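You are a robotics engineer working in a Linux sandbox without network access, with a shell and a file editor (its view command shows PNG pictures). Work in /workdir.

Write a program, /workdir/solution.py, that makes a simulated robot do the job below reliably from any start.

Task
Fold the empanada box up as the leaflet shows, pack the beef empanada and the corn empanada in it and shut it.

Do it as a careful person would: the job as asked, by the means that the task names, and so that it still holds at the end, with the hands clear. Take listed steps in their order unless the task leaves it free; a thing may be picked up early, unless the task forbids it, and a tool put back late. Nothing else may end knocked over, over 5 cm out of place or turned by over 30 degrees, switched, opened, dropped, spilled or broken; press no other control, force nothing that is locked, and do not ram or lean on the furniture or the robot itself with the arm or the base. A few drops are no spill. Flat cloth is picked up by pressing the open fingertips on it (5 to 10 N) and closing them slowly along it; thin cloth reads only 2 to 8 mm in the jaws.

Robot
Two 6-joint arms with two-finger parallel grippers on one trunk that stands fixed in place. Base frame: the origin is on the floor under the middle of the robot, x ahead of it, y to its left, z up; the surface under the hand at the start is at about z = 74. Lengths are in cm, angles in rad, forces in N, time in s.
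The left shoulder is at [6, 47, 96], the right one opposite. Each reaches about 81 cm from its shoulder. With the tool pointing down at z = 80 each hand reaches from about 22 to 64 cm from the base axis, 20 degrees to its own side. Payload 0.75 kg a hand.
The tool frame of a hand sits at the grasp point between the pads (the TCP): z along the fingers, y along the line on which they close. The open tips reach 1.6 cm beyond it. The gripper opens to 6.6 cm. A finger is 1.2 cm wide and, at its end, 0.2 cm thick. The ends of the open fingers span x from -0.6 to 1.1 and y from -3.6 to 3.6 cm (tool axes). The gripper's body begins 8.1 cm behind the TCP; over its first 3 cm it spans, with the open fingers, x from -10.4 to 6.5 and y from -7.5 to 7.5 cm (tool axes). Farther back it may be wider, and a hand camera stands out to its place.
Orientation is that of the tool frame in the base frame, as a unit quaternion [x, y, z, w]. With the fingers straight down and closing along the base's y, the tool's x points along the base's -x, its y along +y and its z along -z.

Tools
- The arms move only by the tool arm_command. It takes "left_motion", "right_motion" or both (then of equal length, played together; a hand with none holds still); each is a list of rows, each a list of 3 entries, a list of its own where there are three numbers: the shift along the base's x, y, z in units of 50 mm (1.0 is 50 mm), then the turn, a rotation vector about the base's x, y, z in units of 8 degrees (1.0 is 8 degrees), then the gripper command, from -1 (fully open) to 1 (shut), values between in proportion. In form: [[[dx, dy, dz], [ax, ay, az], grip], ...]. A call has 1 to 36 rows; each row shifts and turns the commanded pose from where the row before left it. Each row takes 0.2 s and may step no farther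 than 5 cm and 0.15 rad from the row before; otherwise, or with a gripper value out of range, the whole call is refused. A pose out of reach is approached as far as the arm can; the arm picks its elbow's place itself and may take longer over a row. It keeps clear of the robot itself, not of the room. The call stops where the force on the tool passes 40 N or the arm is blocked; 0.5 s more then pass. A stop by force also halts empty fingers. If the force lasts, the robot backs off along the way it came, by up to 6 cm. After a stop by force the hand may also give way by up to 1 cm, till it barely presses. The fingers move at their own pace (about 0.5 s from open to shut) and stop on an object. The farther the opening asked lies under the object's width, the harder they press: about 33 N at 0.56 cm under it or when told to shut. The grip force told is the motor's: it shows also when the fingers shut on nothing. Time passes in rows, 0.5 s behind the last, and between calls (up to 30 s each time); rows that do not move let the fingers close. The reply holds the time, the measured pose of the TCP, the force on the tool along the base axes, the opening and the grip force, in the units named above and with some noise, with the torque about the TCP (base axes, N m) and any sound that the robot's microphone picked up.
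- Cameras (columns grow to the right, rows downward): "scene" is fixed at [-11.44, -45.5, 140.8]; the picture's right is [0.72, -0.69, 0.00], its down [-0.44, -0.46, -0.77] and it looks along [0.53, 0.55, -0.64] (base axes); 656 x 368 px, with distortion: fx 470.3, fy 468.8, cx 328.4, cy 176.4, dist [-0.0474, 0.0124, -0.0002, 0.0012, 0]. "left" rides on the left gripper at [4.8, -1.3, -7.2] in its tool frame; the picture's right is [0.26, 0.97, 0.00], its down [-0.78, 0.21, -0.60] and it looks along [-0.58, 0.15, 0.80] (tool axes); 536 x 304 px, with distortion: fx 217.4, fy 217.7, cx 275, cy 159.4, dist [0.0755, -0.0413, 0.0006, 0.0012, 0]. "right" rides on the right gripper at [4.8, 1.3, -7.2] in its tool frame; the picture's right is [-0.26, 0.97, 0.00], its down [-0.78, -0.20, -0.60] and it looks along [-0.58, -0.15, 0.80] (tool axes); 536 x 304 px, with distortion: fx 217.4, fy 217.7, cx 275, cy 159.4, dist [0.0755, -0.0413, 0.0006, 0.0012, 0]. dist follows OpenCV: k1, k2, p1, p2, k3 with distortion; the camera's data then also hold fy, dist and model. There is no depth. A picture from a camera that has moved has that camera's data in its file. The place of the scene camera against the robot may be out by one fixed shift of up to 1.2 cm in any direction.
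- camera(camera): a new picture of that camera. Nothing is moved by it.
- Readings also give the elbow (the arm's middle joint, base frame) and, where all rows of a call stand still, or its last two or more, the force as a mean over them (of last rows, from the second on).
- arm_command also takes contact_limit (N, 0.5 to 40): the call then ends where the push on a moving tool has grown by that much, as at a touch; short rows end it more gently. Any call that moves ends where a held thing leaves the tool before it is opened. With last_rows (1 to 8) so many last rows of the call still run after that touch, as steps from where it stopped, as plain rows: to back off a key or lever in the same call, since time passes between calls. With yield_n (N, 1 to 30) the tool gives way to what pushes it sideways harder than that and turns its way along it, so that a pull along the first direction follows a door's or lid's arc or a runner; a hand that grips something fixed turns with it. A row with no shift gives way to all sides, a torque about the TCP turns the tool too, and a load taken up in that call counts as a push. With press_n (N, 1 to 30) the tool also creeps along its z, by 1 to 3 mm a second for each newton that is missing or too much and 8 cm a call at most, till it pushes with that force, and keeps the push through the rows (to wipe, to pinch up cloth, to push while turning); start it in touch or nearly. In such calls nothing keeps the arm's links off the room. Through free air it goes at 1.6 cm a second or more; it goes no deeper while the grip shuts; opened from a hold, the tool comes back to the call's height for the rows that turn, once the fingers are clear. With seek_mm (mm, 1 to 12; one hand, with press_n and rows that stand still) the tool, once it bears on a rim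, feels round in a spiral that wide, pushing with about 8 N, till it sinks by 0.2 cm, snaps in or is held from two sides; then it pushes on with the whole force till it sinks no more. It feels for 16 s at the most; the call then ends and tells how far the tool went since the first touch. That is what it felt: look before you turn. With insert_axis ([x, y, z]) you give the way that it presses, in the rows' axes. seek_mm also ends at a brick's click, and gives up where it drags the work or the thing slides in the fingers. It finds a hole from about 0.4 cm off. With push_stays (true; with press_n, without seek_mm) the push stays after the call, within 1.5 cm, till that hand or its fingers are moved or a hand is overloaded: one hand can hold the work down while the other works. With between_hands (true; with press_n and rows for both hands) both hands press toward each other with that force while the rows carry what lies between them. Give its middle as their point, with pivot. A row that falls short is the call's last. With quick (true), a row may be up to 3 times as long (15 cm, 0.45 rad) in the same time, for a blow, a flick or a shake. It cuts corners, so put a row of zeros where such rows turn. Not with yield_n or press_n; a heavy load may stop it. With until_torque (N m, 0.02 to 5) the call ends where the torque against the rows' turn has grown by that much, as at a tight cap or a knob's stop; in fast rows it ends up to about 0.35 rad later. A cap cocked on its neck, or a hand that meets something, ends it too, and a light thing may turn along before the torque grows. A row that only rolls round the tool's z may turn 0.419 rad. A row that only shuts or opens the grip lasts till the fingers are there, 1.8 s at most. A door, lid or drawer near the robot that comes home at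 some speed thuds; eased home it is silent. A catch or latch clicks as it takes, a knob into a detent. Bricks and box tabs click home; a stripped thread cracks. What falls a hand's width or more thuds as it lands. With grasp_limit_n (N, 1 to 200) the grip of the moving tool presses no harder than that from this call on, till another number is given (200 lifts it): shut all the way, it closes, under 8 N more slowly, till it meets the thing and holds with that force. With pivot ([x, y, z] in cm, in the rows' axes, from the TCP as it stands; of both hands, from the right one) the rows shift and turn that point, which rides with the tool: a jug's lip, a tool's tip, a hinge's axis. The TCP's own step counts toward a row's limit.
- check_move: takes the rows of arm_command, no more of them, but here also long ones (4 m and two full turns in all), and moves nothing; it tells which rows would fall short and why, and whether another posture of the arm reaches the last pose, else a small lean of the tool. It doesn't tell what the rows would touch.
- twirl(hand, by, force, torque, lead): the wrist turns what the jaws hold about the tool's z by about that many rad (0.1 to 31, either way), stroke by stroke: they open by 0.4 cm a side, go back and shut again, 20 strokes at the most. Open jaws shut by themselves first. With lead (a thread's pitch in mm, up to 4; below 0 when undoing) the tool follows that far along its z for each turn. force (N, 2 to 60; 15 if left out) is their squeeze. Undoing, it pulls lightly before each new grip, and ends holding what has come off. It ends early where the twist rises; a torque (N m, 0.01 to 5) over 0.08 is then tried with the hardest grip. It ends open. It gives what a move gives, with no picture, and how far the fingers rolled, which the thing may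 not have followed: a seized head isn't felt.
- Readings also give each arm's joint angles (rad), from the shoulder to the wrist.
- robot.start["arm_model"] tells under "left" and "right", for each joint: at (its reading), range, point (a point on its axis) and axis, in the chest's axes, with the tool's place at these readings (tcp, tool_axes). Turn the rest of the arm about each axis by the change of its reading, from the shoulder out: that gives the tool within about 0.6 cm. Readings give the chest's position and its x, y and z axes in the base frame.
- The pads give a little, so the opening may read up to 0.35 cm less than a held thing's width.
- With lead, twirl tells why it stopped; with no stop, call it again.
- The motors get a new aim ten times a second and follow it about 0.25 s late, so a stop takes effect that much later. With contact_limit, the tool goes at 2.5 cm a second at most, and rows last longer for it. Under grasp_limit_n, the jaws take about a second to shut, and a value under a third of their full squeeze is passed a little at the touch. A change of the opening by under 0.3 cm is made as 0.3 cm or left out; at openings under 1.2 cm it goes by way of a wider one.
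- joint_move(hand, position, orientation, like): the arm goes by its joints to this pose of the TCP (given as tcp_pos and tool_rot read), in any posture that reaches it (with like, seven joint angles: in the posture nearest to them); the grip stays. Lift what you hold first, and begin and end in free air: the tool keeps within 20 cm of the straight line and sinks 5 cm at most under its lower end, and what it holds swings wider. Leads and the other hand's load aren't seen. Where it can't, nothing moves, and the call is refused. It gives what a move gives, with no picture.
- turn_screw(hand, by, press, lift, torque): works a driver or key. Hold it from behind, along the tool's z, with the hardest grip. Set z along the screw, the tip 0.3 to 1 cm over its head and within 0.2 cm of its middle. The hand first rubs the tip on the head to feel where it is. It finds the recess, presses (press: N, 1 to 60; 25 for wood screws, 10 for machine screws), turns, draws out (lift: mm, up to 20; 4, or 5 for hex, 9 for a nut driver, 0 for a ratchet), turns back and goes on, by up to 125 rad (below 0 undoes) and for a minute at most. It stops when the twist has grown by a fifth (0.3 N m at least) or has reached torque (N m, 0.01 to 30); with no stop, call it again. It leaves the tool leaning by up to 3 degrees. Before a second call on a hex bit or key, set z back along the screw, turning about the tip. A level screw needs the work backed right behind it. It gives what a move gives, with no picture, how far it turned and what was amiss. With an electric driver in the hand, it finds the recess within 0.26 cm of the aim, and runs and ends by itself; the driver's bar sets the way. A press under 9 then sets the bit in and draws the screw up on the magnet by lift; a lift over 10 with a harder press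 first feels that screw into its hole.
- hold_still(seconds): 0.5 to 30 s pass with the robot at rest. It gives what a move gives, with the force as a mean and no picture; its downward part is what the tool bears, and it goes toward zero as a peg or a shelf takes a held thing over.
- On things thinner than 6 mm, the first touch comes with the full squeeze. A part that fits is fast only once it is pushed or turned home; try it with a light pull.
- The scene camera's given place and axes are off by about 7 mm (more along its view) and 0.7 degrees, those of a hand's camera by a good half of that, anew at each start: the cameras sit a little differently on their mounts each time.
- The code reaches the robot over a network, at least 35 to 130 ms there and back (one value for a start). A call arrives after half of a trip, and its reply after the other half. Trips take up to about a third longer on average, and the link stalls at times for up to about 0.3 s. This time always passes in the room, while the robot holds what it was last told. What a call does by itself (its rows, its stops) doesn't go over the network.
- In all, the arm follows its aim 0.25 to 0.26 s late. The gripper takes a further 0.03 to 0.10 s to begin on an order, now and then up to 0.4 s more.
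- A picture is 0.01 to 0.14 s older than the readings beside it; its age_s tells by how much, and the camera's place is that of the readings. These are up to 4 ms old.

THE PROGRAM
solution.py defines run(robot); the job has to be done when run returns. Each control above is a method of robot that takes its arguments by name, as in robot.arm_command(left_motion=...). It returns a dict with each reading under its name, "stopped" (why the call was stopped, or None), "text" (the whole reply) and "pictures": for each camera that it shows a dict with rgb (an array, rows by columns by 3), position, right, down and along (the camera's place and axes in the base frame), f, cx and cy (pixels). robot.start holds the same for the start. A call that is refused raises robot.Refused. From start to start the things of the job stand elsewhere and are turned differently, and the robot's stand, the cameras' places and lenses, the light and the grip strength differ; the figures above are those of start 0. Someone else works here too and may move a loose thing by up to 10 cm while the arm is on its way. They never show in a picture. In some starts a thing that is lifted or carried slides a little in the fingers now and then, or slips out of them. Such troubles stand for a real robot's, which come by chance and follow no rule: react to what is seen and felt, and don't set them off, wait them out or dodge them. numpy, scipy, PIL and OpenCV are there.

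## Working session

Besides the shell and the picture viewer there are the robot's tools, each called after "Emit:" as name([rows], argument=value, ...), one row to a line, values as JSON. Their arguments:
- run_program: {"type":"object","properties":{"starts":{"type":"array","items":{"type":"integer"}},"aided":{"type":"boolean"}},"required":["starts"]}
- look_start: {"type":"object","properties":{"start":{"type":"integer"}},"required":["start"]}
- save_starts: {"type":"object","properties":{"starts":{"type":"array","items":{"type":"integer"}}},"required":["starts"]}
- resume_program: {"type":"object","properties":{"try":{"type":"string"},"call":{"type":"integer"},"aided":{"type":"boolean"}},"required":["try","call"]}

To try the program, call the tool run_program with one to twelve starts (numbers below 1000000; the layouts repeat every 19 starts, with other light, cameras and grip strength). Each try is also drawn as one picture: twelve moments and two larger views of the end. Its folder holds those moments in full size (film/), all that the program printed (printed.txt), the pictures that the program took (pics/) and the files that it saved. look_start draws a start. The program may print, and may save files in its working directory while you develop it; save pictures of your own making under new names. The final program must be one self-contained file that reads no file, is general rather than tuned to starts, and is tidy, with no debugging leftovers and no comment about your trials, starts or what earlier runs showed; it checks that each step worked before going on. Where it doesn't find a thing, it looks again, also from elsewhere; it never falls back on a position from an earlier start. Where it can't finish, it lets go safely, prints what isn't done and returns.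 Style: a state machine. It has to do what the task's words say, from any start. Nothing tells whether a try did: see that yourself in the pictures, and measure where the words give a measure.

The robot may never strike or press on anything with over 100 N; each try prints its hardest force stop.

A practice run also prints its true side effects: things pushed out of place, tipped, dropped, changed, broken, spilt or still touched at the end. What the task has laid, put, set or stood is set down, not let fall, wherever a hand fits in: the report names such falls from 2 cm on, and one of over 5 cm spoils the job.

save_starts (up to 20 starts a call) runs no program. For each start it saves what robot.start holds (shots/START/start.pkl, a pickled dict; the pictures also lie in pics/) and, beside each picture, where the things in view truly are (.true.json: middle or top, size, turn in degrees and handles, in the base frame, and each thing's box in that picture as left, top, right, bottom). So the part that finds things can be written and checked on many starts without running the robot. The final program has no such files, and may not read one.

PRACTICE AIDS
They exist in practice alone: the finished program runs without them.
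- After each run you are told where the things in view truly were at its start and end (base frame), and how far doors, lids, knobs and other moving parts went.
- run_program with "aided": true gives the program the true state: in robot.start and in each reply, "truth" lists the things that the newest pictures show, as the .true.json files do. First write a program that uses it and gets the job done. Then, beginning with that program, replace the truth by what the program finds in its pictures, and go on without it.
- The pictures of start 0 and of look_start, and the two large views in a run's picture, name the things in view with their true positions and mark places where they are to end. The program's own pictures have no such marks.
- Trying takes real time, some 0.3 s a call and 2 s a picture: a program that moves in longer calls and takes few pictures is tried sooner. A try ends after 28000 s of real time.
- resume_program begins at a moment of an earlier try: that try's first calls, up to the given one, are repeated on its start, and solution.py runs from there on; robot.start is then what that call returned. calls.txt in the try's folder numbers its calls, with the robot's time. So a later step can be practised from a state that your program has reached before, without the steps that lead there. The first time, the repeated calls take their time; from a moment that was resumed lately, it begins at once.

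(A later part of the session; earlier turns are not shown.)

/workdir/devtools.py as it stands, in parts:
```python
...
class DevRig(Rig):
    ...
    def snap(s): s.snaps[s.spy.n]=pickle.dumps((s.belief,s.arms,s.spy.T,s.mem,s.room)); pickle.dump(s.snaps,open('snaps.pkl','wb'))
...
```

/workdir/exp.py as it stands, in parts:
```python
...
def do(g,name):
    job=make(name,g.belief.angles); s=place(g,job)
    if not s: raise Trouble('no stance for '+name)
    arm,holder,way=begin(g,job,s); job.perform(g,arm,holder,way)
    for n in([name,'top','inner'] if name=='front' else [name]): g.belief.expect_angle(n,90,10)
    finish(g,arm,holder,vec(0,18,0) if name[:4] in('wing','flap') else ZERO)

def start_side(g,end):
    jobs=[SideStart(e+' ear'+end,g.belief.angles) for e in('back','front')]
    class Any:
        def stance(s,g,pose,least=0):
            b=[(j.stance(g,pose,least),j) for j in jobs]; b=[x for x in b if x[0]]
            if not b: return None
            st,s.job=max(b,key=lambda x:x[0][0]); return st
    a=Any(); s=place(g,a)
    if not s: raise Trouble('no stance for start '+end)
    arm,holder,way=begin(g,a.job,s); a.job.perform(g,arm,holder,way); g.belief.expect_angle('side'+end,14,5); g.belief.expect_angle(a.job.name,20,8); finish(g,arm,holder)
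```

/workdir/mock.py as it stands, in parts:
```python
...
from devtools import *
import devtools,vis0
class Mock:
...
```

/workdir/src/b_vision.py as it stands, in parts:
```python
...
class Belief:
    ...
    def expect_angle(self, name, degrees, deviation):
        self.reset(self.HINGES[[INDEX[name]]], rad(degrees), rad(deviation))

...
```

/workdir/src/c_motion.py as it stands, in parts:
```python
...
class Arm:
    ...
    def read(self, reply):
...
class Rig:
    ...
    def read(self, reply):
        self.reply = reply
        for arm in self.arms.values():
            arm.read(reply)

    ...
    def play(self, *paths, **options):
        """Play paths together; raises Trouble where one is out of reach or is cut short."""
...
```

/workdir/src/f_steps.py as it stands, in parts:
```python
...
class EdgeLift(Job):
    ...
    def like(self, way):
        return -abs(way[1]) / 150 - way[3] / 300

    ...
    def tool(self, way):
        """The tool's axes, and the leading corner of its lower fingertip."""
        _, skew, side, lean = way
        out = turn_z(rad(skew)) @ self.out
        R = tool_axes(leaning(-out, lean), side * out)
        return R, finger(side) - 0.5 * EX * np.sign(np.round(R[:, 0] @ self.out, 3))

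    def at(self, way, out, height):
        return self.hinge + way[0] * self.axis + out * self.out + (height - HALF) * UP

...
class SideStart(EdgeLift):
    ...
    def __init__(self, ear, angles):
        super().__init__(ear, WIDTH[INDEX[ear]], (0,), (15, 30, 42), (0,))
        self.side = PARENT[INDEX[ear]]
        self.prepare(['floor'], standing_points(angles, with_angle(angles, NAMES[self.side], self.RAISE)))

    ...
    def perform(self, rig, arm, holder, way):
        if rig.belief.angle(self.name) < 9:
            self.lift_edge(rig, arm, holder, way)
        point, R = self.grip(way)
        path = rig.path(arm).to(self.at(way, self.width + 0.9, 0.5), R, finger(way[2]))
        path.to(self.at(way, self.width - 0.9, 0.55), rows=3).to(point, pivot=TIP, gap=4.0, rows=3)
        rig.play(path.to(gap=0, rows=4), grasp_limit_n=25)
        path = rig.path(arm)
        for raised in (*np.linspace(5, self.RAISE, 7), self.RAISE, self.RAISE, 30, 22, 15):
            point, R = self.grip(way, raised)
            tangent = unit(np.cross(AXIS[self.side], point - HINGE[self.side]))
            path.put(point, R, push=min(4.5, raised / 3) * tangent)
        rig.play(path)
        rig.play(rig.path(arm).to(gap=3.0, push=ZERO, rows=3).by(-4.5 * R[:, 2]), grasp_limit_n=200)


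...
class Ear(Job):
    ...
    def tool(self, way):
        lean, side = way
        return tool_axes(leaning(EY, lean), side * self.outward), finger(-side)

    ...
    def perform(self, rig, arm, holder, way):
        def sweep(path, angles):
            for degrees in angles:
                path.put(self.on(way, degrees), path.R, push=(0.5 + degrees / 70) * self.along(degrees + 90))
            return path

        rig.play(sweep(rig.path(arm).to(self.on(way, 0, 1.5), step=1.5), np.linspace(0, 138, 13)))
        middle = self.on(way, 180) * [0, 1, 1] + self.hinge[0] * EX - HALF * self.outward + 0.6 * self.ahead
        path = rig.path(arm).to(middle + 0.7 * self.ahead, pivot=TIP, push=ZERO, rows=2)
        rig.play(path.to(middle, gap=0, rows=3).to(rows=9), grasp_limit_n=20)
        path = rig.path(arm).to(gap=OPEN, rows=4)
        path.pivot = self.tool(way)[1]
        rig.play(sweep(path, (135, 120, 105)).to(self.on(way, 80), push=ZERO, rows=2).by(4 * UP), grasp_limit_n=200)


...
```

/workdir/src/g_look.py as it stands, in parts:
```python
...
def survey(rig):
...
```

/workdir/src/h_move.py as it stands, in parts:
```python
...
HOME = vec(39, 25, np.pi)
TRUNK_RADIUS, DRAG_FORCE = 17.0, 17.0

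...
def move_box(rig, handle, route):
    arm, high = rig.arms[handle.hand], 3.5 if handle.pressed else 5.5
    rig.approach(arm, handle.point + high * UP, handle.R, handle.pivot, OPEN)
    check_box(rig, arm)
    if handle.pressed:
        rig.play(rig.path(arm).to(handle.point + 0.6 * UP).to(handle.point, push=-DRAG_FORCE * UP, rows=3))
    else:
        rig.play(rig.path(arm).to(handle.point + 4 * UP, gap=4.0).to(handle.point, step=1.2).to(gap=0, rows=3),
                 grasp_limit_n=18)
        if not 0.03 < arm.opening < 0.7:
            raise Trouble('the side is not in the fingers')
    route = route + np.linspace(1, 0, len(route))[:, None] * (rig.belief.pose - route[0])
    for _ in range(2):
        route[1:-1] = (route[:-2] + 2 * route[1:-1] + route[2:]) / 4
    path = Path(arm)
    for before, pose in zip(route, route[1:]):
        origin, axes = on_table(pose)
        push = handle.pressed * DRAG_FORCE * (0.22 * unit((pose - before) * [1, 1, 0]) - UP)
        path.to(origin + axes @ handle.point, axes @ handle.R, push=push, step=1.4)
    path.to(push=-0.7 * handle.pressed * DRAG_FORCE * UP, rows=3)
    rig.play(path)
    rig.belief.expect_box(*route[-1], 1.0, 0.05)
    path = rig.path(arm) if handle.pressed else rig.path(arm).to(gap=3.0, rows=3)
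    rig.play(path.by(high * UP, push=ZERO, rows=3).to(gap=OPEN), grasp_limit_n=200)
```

```bash
cd /workdir && ./ll 200 | grep -v 'finish'
```

```text
/workdir/runs/025_start0
3 look s ok 422/455 d[0.96, 0.14],-0.3 err[0.5, 1.2],-0 | 41.8,21.8,164  | 
5 look l ok 278/313 d[-0.18, -0.74],-0.2 err[0.3, 0.5],-0 | 41.8,21.8,164  | 
8 look l ok 260/281 d[0.0, -0.05],0.0 err[0.3, 0.4],-0 | 41.8,21.8,164  | 
10 look l ok 321/364 d[-0.13, -0.23],0.1 err[0.2, 0.2],-0 | 41.8,21.8,164  | 
13 look l ok 290/319 d[-0.04, -0.06],0.0 err[0.1, 0.2],-0 | 41.8,21.8,164  | 
16 look r ok 283/318 d[0.04, 0.17],0.1 err[0.2, 0.3],-0 | 41.8,21.8,164  | 
19 look r ok 285/295 d[0.02, 0.03],0.0 err[0.2, 0.4],-0 | 41.8,21.8,164  | 
21 look r ok 318/335 d[0.07, 0.01],0.1 err[0.3, 0.4],-0 | 41.8,21.8,164  | 
23 look r ok 361/412 d[0.06, -0.04],0.1 err[0.3, 0.3],0 | 41.8,21.8,164  | 
MOVE left [-0.0, 5.0, 0.3] True [42.1, 22.1, 164.0] -> [40.6, 18.1, 164.0] 3
27 look l ok 137/173 d[0.02, -0.04],-0.1 err[0.3, 0.3],-0 | 41.8,21.8,164  | 
28 move_box |l e[0.32,-0.21,-0.08] 0.5 F[2,-1,22] | 41.8,21.8,164 
29 move_box |l e[0.64,0.92,-0.07] 0.8 F[-1,6,13] | 41.2,19.0,164 
30 move_box |l e[0.06,0.19,0.2] 0.2 F[-2,1,-2] | 41.0,18.9,164 
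33 look l ok 219/247 d[0.56, 0.78],-0.2 err[0.2, 0.0],-0 | 41.0,18.9,164  | 
JOB back ear+ 0.83 right (0, 0, -1, 15) hold [3.3, 2.1, 0.3] -18 [0.2, 0.3, -1.0]
36 begin |l e[0.2,-0.25,-0.03] 0.6 F[3,-2,28] | 41.0,18.9,164 
38 look r ok 210/273 d[0.17, -0.04],0.1 err[0.4, -0.0],-0 | 41.0,18.9,164  | 
39 lift_edge |r e[0.09,0.04,-0.01] 0.3 F[2,12,6] | 41.0,18.9,164 
40 lift_edge |r e[0.11,-0.57,0.39] 2.0 F[0,17,6] |l e[0.12,-0.38,-0.04] 0.2 F[3,-6,27] | 41.1,18.9,163 Eb+=48
41 lift_edge |r e[0.16,0.07,0.16] 0.3 F[-1,-12,-2] |l e[0.13,-0.36,-0.02] 0.1 F[5,-4,28] | 41.1,18.9,163 Eb+=20
42 perform |r e[-0.07,-0.13,0.08] 0.5 F[-1,5,1] o0.18/33 | 41.1,18.9,163 Eb+=56
43 perform |r e[-0.18,-0.16,0.22] 0.7 F[3,-9,-5] o0.18/34 | 41.2,18.9,164 S+=16 Eb+=57
44 perform |r e[-0.09,-0.05,0.11] 0.4 F[-1,-8,-3] o2.99/0 | 41.2,18.9,164 S+=14 Eb+=29
49 look l ok 180/248 d[0.05, 0.07],0.0 err[0.2, 0.0],-0 | 41.2,18.9,164  | Eb+~20
MOVE left [-0.0, 5.0, 0.3] True [41.4, 18.9, 163.9] -> [45.9, 16.9, 163.9] 5
52 look l ok 193/217 d[-0.01, 0.01],0.1 err[0.2, 0.0],-0 | 41.2,18.9,164  | Eb+~24
53 move_box |l e[0.48,-0.23,-0.05] 0.7 F[4,-2,19] | 41.2,18.9,164 
54 move_box |l e[-0.01,0.36,-0.08] 0.8 F[-6,8,15] | 45.5,16.9,165 
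55 move_box |l e[0.03,0.1,0.14] 0.2 F[1,-1,-4] | 45.6,16.9,165 
58 look l ok 197/222 d[-0.12, 0.1],1.0 err[0.2, 0.1],-0 | 45.6,16.9,165  | Eb+~23
JOB side+ 0.72 left (-5.7, 0, 1, 22) hold [-3.3, 10.8, 0.3] 40 [-0.0, -0.6, -0.8]
61 begin |r e[0.04,0.38,0.07] 0.8 F[3,10,27] | 45.5,17.0,165 
63 look l ok 106/134 d[0.21, 0.02],0.5 err[0.5, 0.1],0 | 45.5,17.0,165  | Eb+~25
64 perform |l e[1,0.28,-0.21] 0.9 F[21,-6,13] | 46.6,16.7,164 F=0.6 B=-1.2 L=1.5 S+=96
65 perform |l e[2.11,0.44,-0.53] 2.9 F[23,-7,27] | 47.1,16.5,163 F=0 B=0 L=0 S+=69
66 perform |l e[-0.04,0.05,-0] 0.2 F[-0,-0,-3] | 48.0,16.7,159 z0.1 t1 B=1.4 L=0.5 S+=50 Eb-=1.4 W-=0.7
71 look l ok 199/296 d[1.8, 0.26],-5.6 err[-0.1, 0.4],-0 | 47.9,16.9,160  | S+~54 Eb+~25
MOVE left [-0.0, 5.0, 0.3] True [47.8, 17.3, 159.8] -> [38.8, 21.3, 159.8] 7
74 look l ok 121/165 d[0.21, -0.3],0.1 err[0.1, 0.1],-0 | 47.9,16.9,160  | S+~54 Eb+~25
75 move_box |l e[0.26,-0.26,-0.07] 0.6 F[3,-2,21] | 47.9,16.9,160 
76 move_box |l e[-0.1,0.27,-0.04] 0.7 F[4,-2,7] | 40.2,20.6,161 Ef-=0.9 Eb-=1.2
77 move_box |l e[-0.12,-0.06,-0.07] 0.6 F[0,-1,-3] | 40.2,20.6,161 
80 look l ok 175/232 d[1.22, -0.48],1.0 err[-0.2, 0.2],-0 | 40.2,20.6,161  | S+~53 Eb+~25
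JOB back ear- 1.00 right (0, 0, 1, 42) hold [-3.3, 2.1, 0.3] -18 [0.0, 0.3, -1.0]
83 begin |l e[0.35,-0.12,-0.06] 0.5 F[4,-3,28] | 40.2,20.6,161 
85 look r ok 201/240 d[0.2, 0.0],0.2 err[0.0, 0.2],0 | 40.2,20.6,161  | S+~53
86 lift_edge |r e[-0.06,0.16,0.14] 0.1 F[4,10,10] | 40.2,20.6,161 W-=0
87 lift_edge |r e[1.35,-0.72,-0.01] 1.3 F[4,9,2] |l e[0.28,-0.17,-0.06] 0.6 F[3,-5,28] | 40.3,20.6,161 Eb-=2.1
88 lift_edge |r e[0,-0.18,0.18] 0.4 F[0,-1,2] |l e[0.29,-0.16,-0.06] 0.6 F[6,-2,25] | 40.3,20.6,161 
89 perform |r e[-0.19,0.02,0.12] 0.6 F[3,7,2] | 40.3,20.6,161 
90 perform |r e[2.92,-1.12,0.92] 3.2 F[3,10,3] | 40.3,20.6,161 
91 perform |r e[-0.03,-0.14,0.29] 0.7 F[-1,-8,-3] o2.99/0 | 40.3,20.6,161 
96 look l ok 181/277 d[0.03, -0.07],0.1 err[-0.1, 0.2],0 | 40.3,20.6,161  | Eb-~15
MOVE left [-0.0, 5.0, 0.3] True [40.2, 20.8, 161.2] -> [37.2, 18.8, 161.2] 3
99 look l ok 92/116 d[0.04, -0.03],-0.0 err[-0.0, 0.1],0 | 40.3,20.6,161  | Eb-~15
100 move_box |l e[0.32,-0.22,-0.04] 0.7 F[-1,-1,25] | 40.3,20.6,161 
101 move_box |l e[-0.15,0.02,-0.02] 0.2 F[4,-3,6] | 38.0,18.9,162 Eb-=2.2
102 move_box |l e[0.25,0.05,0.13] 0.5 F[-0,-1,-3] | 37.9,19.0,162 
105 look l ok 225/260 d[0.62, 0.35],1.2 err[-0.0, 0.1],0 | 37.9,19.0,162  | S+~53 Eb-~12
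JOB side- 0.60 left (-5.7, 30, -1, 22) hold [3.3, 5.0, 0.3] 40 [-0.0, -0.6, -0.8]
108 begin |r e[0.07,0.44,0.01] 1.1 F[-0,0,22] | 37.9,19.0,162 S+=48 Eb+=22
110 look l ok 101/123 d[-0.04, 0.07],-0.0 err[-0.1, 0.2],0 | 37.9,19.0,162  | S+~53 Eb+~26 Eb-~12
111 lift_edge |l e[0.14,0.02,-0.02] 0.4 F[3,0,7] | 37.9,19.0,162 
112 lift_edge |l e[2.13,0.99,-0.67] 4.9 F[-10,2,-2] |r e[0.28,0.37,0.03] 1.9 F[7,3,25] | 37.5,19.2,164 Eb+=23
113 lift_edge |l e[0.24,0.01,0.06] 0.6 F[9,-2,2] |r e[0.26,0.41,0] 1.8 F[1,3,24] | 37.5,19.2,164 
114 perform |l e[1.22,0.29,-0.38] 2.6 F[-7,2,-3] | 37.5,19.2,164 
115 perform |l e[0.71,0.12,-0.31] 1.4 F[2,-3,19] o6.45/0 | 37.5,19.2,164 
116 perform |l e[0.1,-0.01,0.19] 0.3 F[0,-0,-3] | 37.5,19.2,164 
121 look l ok 129/196 d[-0.23, 0.44],1.7 err[-0.1, 0.1],0 | 37.7,19.5,164  | S+~53 S-~69 Eb-~12
JOB front ear- 0.92 left (0, 1) hold [-0.0, 7.9, 0.3] 40 [-0.3, -0.6, -0.8]
124 begin |r e[0.2,0.39,0.04] 0.9 F[1,5,26] | 37.7,19.5,164 
126 look l ok 69/111 d[0.13, 0.02],-0.4 err[0.0, 0.1],-0 | 37.7,19.5,164  | S+~53 S-~69 Eb-~12
127 perform |l e[-0.23,0.51,0.15] 1.3 F[5,-3,0] | 37.7,19.5,164 
128 perform |l e[0.05,-0.03,0.07] 0.3 F[3,-2,1] | 37.7,19.5,164 
129 perform |l e[0.04,-0.01,-0.07] 0.2 F[1,0,-3] | 37.7,19.5,164 Ef-=0.8
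134 look l ok 123/204 d[-0.07, 0.19],0.7 err[-0.0, 0.1],0 | 37.7,19.7,164  | S+~53 S-~69 Ef-~90 Eb-~12
JOB back ear- 1.00 left (18, -1) hold [-0.0, 19.5, 0.3] 5 [0.1, 0.0, -1.0]
137 begin |r e[-0.01,0.39,-0.03] 0.4 F[1,8,26] | 37.7,19.7,164 
139 look l BAD 50/151 d[0.0, 0.0],0.0 err[-0.0, 0.1],0 | 37.7,19.7,164  | S+~53 S-~69 Ef-~90 Eb-~12
    g.approach(arm,*job.hover(way)); check_box(g,arm); return arm,holder,way
                                     ~~~~~~~~~^^^^^^^
  File "/workdir/src/g_look.py", line 207, in check_box
    raise Moved('the box is not where it was')
sol.Moved: the box is not where it was
```

```bash
cd /workdir
python3 - <<'EOF'
p='/workdir/src/f_steps.py'; s=open(p).read()
s=s.replace("(0,), (15, 30, 42), (0,))","(0,), (14, 26), (0,))")
s=s.replace("way[3] / 300","way[3] / 150")
s=s.replace("""        rig.play(path.to(gap=0, rows=4), grasp_limit_n=25)
""","""        rig.play(path.to(gap=0, rows=4))
""")
s=s.replace("""        rig.play(rig.path(arm).to(gap=3.0, push=ZERO, rows=3).by(-4.5 * R[:, 2]), grasp_limit_n=200)
""","""        corner = self.at(way, self.width - 0.9, 0.4) - 1.3 * np.sign(self.hinge[0]) * EX
        path = rig.path(arm).to(gap=3.0, push=ZERO, rows=3).by(-4.5 * R[:, 2])
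        path.to(corner + 4.5 * UP, self.tool(way)[0], gap=0).to(corner + 0.6 * UP, step=1.2)
        rig.play(path.to(corner, push=-6 * UP, rows=3).to(rows=3).by(4 * UP, push=ZERO))
""")
s=s.replace("rig.play(path.to(middle, gap=0, rows=3).to(rows=9), grasp_limit_n=20)","rig.play(path.to(middle, gap=0, rows=3).to(rows=9))")
s=s.replace("rows=2).by(4 * UP), grasp_limit_n=200)","rows=2).by(4 * UP))")
open(p,'w').write(s)
p='/workdir/src/h_move.py'; s=open(p).read()
s=s.replace("17.0, 17.0","17.0, 20.0")
s=s.replace(""".to(gap=0, rows=3),
                 grasp_limit_n=18)""",""".to(gap=0, rows=3))""").replace(".to(gap=OPEN), grasp_limit_n=200)",".to(gap=OPEN))")
open(p,'w').write(s)
p='/workdir/mock.py'; s=open(p).read()
s=s.replace("import devtools,vis0","import devtools,vis0; os.environ['MOCK']='1'")
open(p,'w').write(s)
p='/workdir/exp.py'; s=open(p).read()
s+='''
def start(robot,resume=None,aid=True):
    if os.environ.get('MOCK') or not resume:
        g=DevRig(robot); g.aid=aid and not os.environ.get('MOCK'); survey(g); g.snap()
    else: g=DevRig(robot,resume); g.aid=aid
    return g
'''
s=s.replace("g.belief.expect_angle(a.job.name,20,8)","g.belief.expect_angle(a.job.name,6,4)")
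open(p,'w').write(s)
EOF
cat > solution.py <<'EOF'
import sys; sys.path.insert(0,'/workdir')
from exp import *
def run(robot):
    g=start(robot,('020',26))
    for e in '+-': start_side(g,e); do(g,'side'+e)
    for n in('front ear-','back ear-','back ear+','front ear+'): do(g,n)
EOF
python3 mock.py 0
```

```text
0 ok 425s 182c 35p cpu9 M r1.0 M l0.6 M r1.0 M l0.8 l0.8 l1.0 r1.0 M l0.9
```

Emit:
resume_program(try="020_start0", call=26, aided=true)

```text
start 0: the program crashed; ended at 182 s after 41 calls; force stops 1, the hardest at 44 N; side effects: ebox back is still touched; ebox right side is still touched; picture: runs/026_start0/film.png
truly, at the start (base frame, cm): empanada box middle [41.8, 21.8, 74.1], turned 164.0 degrees; beef empanada middle [34.4, -21.6, 76.1], turned 32.0 degrees; empanada box inside top [41.7, 21.7, 74.3], turned 164.0 degrees; corn empanada middle [38.7, -30.7, 76.1], turned 17.0 degrees; serving board middle [36.5, -26.1, 74.4], turned 25.0 degrees; empanada box lid flap middle [34.0, -5.3, 74.1], turned to 0.0 degrees (shut 90.0, open 0.0); empanada box left lid wing middle [45.4, 0.4, 74.1], turned to 0.0 degrees (shut 90.0, open 0.0); empanada box lid middle [36.5, 3.3, 74.1], turned to 0.0 degrees (shut 90.0, open 0.0); empanada box right back ear middle [29.1, 15.2, 74.1], turned to 0.0 degrees (shut 90.0, open 0.0); empanada box back wall middle [39.1, 12.3, 74.1], turned to -0.0 degrees (shut 90.0, open 0.0); empanada box right lid wing middle [27.3, 5.6, 74.1], turned to 0.0 degrees (shut 90.0, open 0.0); empanada box right side middle [31.8, 24.7, 74.1], turned to 0.0 degrees (shut 90.0, open 0.0); empanada box left back ear middle [49.1, 9.5, 74.1], turned to 0.0 degrees (shut 90.0, open 0.0); empanada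 box left side middle [51.8, 19.0, 74.1], turned to 0.0 degrees (shut 90.0, open 0.0); empanada box front wall middle [44.5, 31.4, 74.1], turned to -0.0 degrees (shut 90.0, open 0.0); empanada box right front ear middle [34.6, 34.5, 74.1], turned to -0.0 degrees (shut 90.0, open 0.0)
truly, at the end (base frame, cm): empanada box middle [45.6, 16.5, 74.1], turned 164.0 degrees; beef empanada middle [34.4, -21.6, 76.1], turned 32.0 degrees; empanada box inside top [45.6, 16.3, 74.3], turned 164.0 degrees; corn empanada middle [38.7, -30.7, 76.1], turned 17.0 degrees; empanada box back wall middle [43.0, 6.9, 74.1], turned to 0.0 degrees (shut 90.0, open 0.0); empanada box right back ear middle [36.5, 8.9, 76.0], turned to -11.6 degrees (shut 90.0, open 0.0); empanada box right side middle [39.5, 18.2, 75.6], turned to 141.3 degrees (shut 90.0, open 0.0); empanada box left back ear middle [53.0, 4.2, 74.2], turned to 0.2 degrees (shut 90.0, open 0.0); empanada box lid middle [40.4, -2.1, 74.2], turned to -0.0 degrees (shut 90.0, open 0.0); empanada box left lid wing middle [49.4, -5.0, 74.2], turned to 0.2 degrees (shut 90.0, open 0.0); empanada box left side middle [55.7, 13.7, 74.2], turned to 0.1 degrees (shut 90.0, open 0.0); empanada box right lid wing middle [31.3, 0.2, 74.2], turned to 0.0 degrees (shut 90.0, open 0.0); empanada box right front ear middle [41.9, 28.1, 76.0], turned to -10.6 degrees (shut 90.0, open 0.0); empanada box front wall middle [48.3, 26.0, 74.2], turned to 0.0 degrees (shut 90.0, open 0.0); empanada box lid flap middle [38.0, -10.7, 74.2], turned to 0.0 degrees (shut 90.0, open 0.0); empanada box wall top middle [49.0, 28.5, 74.2], turned to 0.0 degrees (shut 90.0, open 0.0)
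truly, parts that move: empanada box lid flap turns from 90 (shut) to 0 (open) degrees: 0 at the start, 0 to 0 on the way, 0 at the end; empanada box left lid wing turns from 90 (shut) to 0 (open) degrees: 0 at the start, 0 to 0.2 on the way, 0.2 at the end; empanada box lid turns from 90 (shut) to 0 (open) degrees: 0 at the start, -0.1 to 0.5 on the way, -0 at the end; empanada box right back ear turns from 90 (shut) to 0 (open) degrees: 0 at the start, -11.6 to 57 on the way, -11.6 at the end; empanada box back wall turns from 90 (shut) to 0 (open) degrees: -0 at the start, -0.1 to -0 on the way, 0 at the end; empanada box right lid wing turns from 90 (shut) to 0 (open) degrees: 0 at the start, 0 to 0 on the way, 0 at the end; empanada box right side turns from 90 (shut) to 0 (open) degrees: 0 at the start, 0 to 141.3 on the way, 141.3 at the end; empanada box left back ear turns from 90 (shut) to 0 (open) degrees: 0 at the start, 0 to 0.2 on the way, 0.2 at the end
Traceback (most recent call last):
  File "solution.py", line 5, in run
    for e in '+-': start_side(g,e); do(g,'side'+e)
                                    ~~^^^^^^^^^^^^
  File "/workdir/exp.py", line 27, in do
    arm,holder,way=begin(g,job,s); job.perform(g,arm,holder,way)
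                                   ~~~~~~~~~~~^^^^^^^^^^^^^^^^^^
  File "/workdir/src/f_steps.py", line 151, in perform
    rig.play(sweep(rig.path(arm), np.linspace(138, 176, 5)).to(push=-15 * UP, rows=2).to(rows=8))
    ~~~~~~~~^^^^^^^^^^^^^^^^^^^^^^^^^^^^^^^^^^^^^^^^^^^^^^^^^^^^^^^^^^^^^^^^^^^^^^^^^^^^^^^^^^^^^
  File "/workdir/devtools.py", line 56, in play
    if err: raise err
            ^^^^^^^^^
  File "/workdir/devtools.py", line 47, in play
    try: super().play(*paths,**kw)
         ~~~~~~~~~~~~^^^^^^^^^^^^^
  File "/workdir/src/c_motion.py", line 151, in play
    raise Trouble(self.reply['stopped'] or 'a move fell short')
sol.Trouble: stopped in row 6 (left hand): the force on the tool passed its limit at 44 N (the readings are from after the stop); the commanded pose is now the measured one
```

```bash
cd /workdir && ./ll 200 | grep -v 'finish\|begin'
```

```text
/workdir/runs/026_start0
MOVE left [-0.0, 5.0, 0.3] True [42.1, 21.9, 164.1] -> [40.6, 17.9, 164.1] 3
29 look l ok 137/171 d[-0.1, -0.02],-0.2 err[0.2, 0.1],-0 | 41.8,21.8,164  | 
30 move_box |l e[0.29,-0.29,-0.11] 0.5 F[2,-2,25] | 41.8,21.8,164 
31 move_box |l e[0.7,0.79,-0.09] 0.7 F[2,4,15] | 41.4,18.7,164 
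32 move_box |l e[0.08,0.14,0.04] 0.3 F[0,0,-3] | 41.1,18.7,164 
35 look l ok 224/255 d[0.62, 0.61],-0.5 err[0.1, -0.1],-0 | 41.1,18.7,164  | 
JOB back ear+ 0.90 right (0, 0, -1, 26) hold [3.3, 2.1, 0.3] -18 [0.2, 0.3, -1.0]
40 look r ok 224/267 d[0.42, -0.07],-0.0 err[0.4, -0.2],-0 | 41.2,18.7,164  | 
41 lift_edge |r e[0.05,0.09,0.07] 0.2 F[1,7,7] | 41.2,18.7,164 
42 lift_edge |r e[0.01,-0.56,0.38] 1.9 F[-1,13,4] |l e[0.14,-0.27,-0.1] 0.4 F[4,-5,28] | 41.2,18.7,163 Eb+=47
43 lift_edge |r e[0.06,-0.17,0.13] 0.5 F[0,-2,2] |l e[0.15,-0.26,-0.1] 0.4 F[1,-2,26] | 41.2,18.7,163 Eb+=20
44 perform |r e[-0.03,-0.14,0.11] 0.1 F[-0,6,2] o0.18/32 | 41.2,18.7,163 Eb+=56
45 perform |r e[-0.12,-0.16,0.16] 0.6 F[4,-8,-4] o0.18/32 | 41.2,18.7,164 S+=16 Eb+=57
46 perform |r e[0.17,-0.1,0.11] 0.6 F[0,-0,-2] | 41.3,18.7,164 S+=10 Eb+=11
51 look l ok 184/256 d[-0.1, 0.33],0.3 err[0.2, 0.1],-0 | 41.3,18.7,164  | 
MOVE left [-0.0, 5.0, 0.3] True [41.5, 18.8, 163.8] -> [46.0, 16.8, 163.8] 5
54 look l ok 184/218 d[-0.04, -0.03],0.1 err[0.2, 0.1],-0 | 41.3,18.7,164  | 
55 move_box |l e[0.4,-0.28,-0.1] 0.5 F[3,-3,23] | 41.3,18.7,164 
56 move_box |l e[-0.27,0.06,-0.11] 0.6 F[-5,5,16] | 45.4,16.5,164 
57 move_box |l e[-0.24,0.21,0.49] 1.0 F[-7,3,-3] | 45.4,16.5,164 
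60 look l ok 194/219 d[-0.33, -0.18],0.4 err[0.3, 0.1],0 | 45.4,16.5,164  | 
JOB side+ 0.72 left (-5.7, 0, 1, 22) hold [-3.3, 10.8, 0.3] 40 [-0.0, -0.6, -0.8]
65 look l ok 113/134 d[0.02, -0.12],0.1 err[0.3, 0.0],0 | 45.4,16.5,164  | 
66 perform |l e[-0.07,0.12,0.13] 0.8 F[8,-2,3] | 45.4,16.6,164 F=0.7 L=0.5 S+=128 Ef+=-0.5 Eb+=0.9
67 perform |l e[-0,-0,0] 0.0 F[-1,1,4] | 45.6,16.5,164 F=0 L=0 S+=141 Ef+=-11 Eb+=-12 stopped in row 6 (left hand): the force on the tool passed its limit at 44 N (the readings are from after the stop); the commanded pose is now t
    try: super().play(*paths,**kw)
         ~~~~~~~~~~~~^^^^^^^^^^^^^
  File "/workdir/src/c_motion.py", line 151, in play
    raise Trouble(self.reply['stopped'] or 'a move fell short')
sol.Trouble: stopped in row 6 (left hand): the force on the tool passed its limit at 44 N (the readings are from after the stop); the commanded pose is now the measured one
```

```bash
cd /workdir && ls && wc -l src/*.py exp.py devtools.py solution.py
```

```text
__pycache__
ctl.py
dev.py
devtools.py
exp.py
geo0.py
id1.py
id2.py
id3.py
kin.py
ll
mock.py
mont.py
pics
runs
shots
solution.py
src
start0
t1.py
t10.py
t11.py
t12.py
t2.py
t3.py
t4.py
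t5.py
t6.py
t7.py
t8.py
t9.py
v
vis.py
vis0.py
  233 src/a_geom.py
  309 src/b_vision.py
  201 src/c_motion.py
   89 src/d_room.py
   89 src/e_plan.py
  261 src/f_steps.py
  222 src/g_look.py
  123 src/h_move.py
   46 exp.py
   84 devtools.py
    6 solution.py
 1663 total
```

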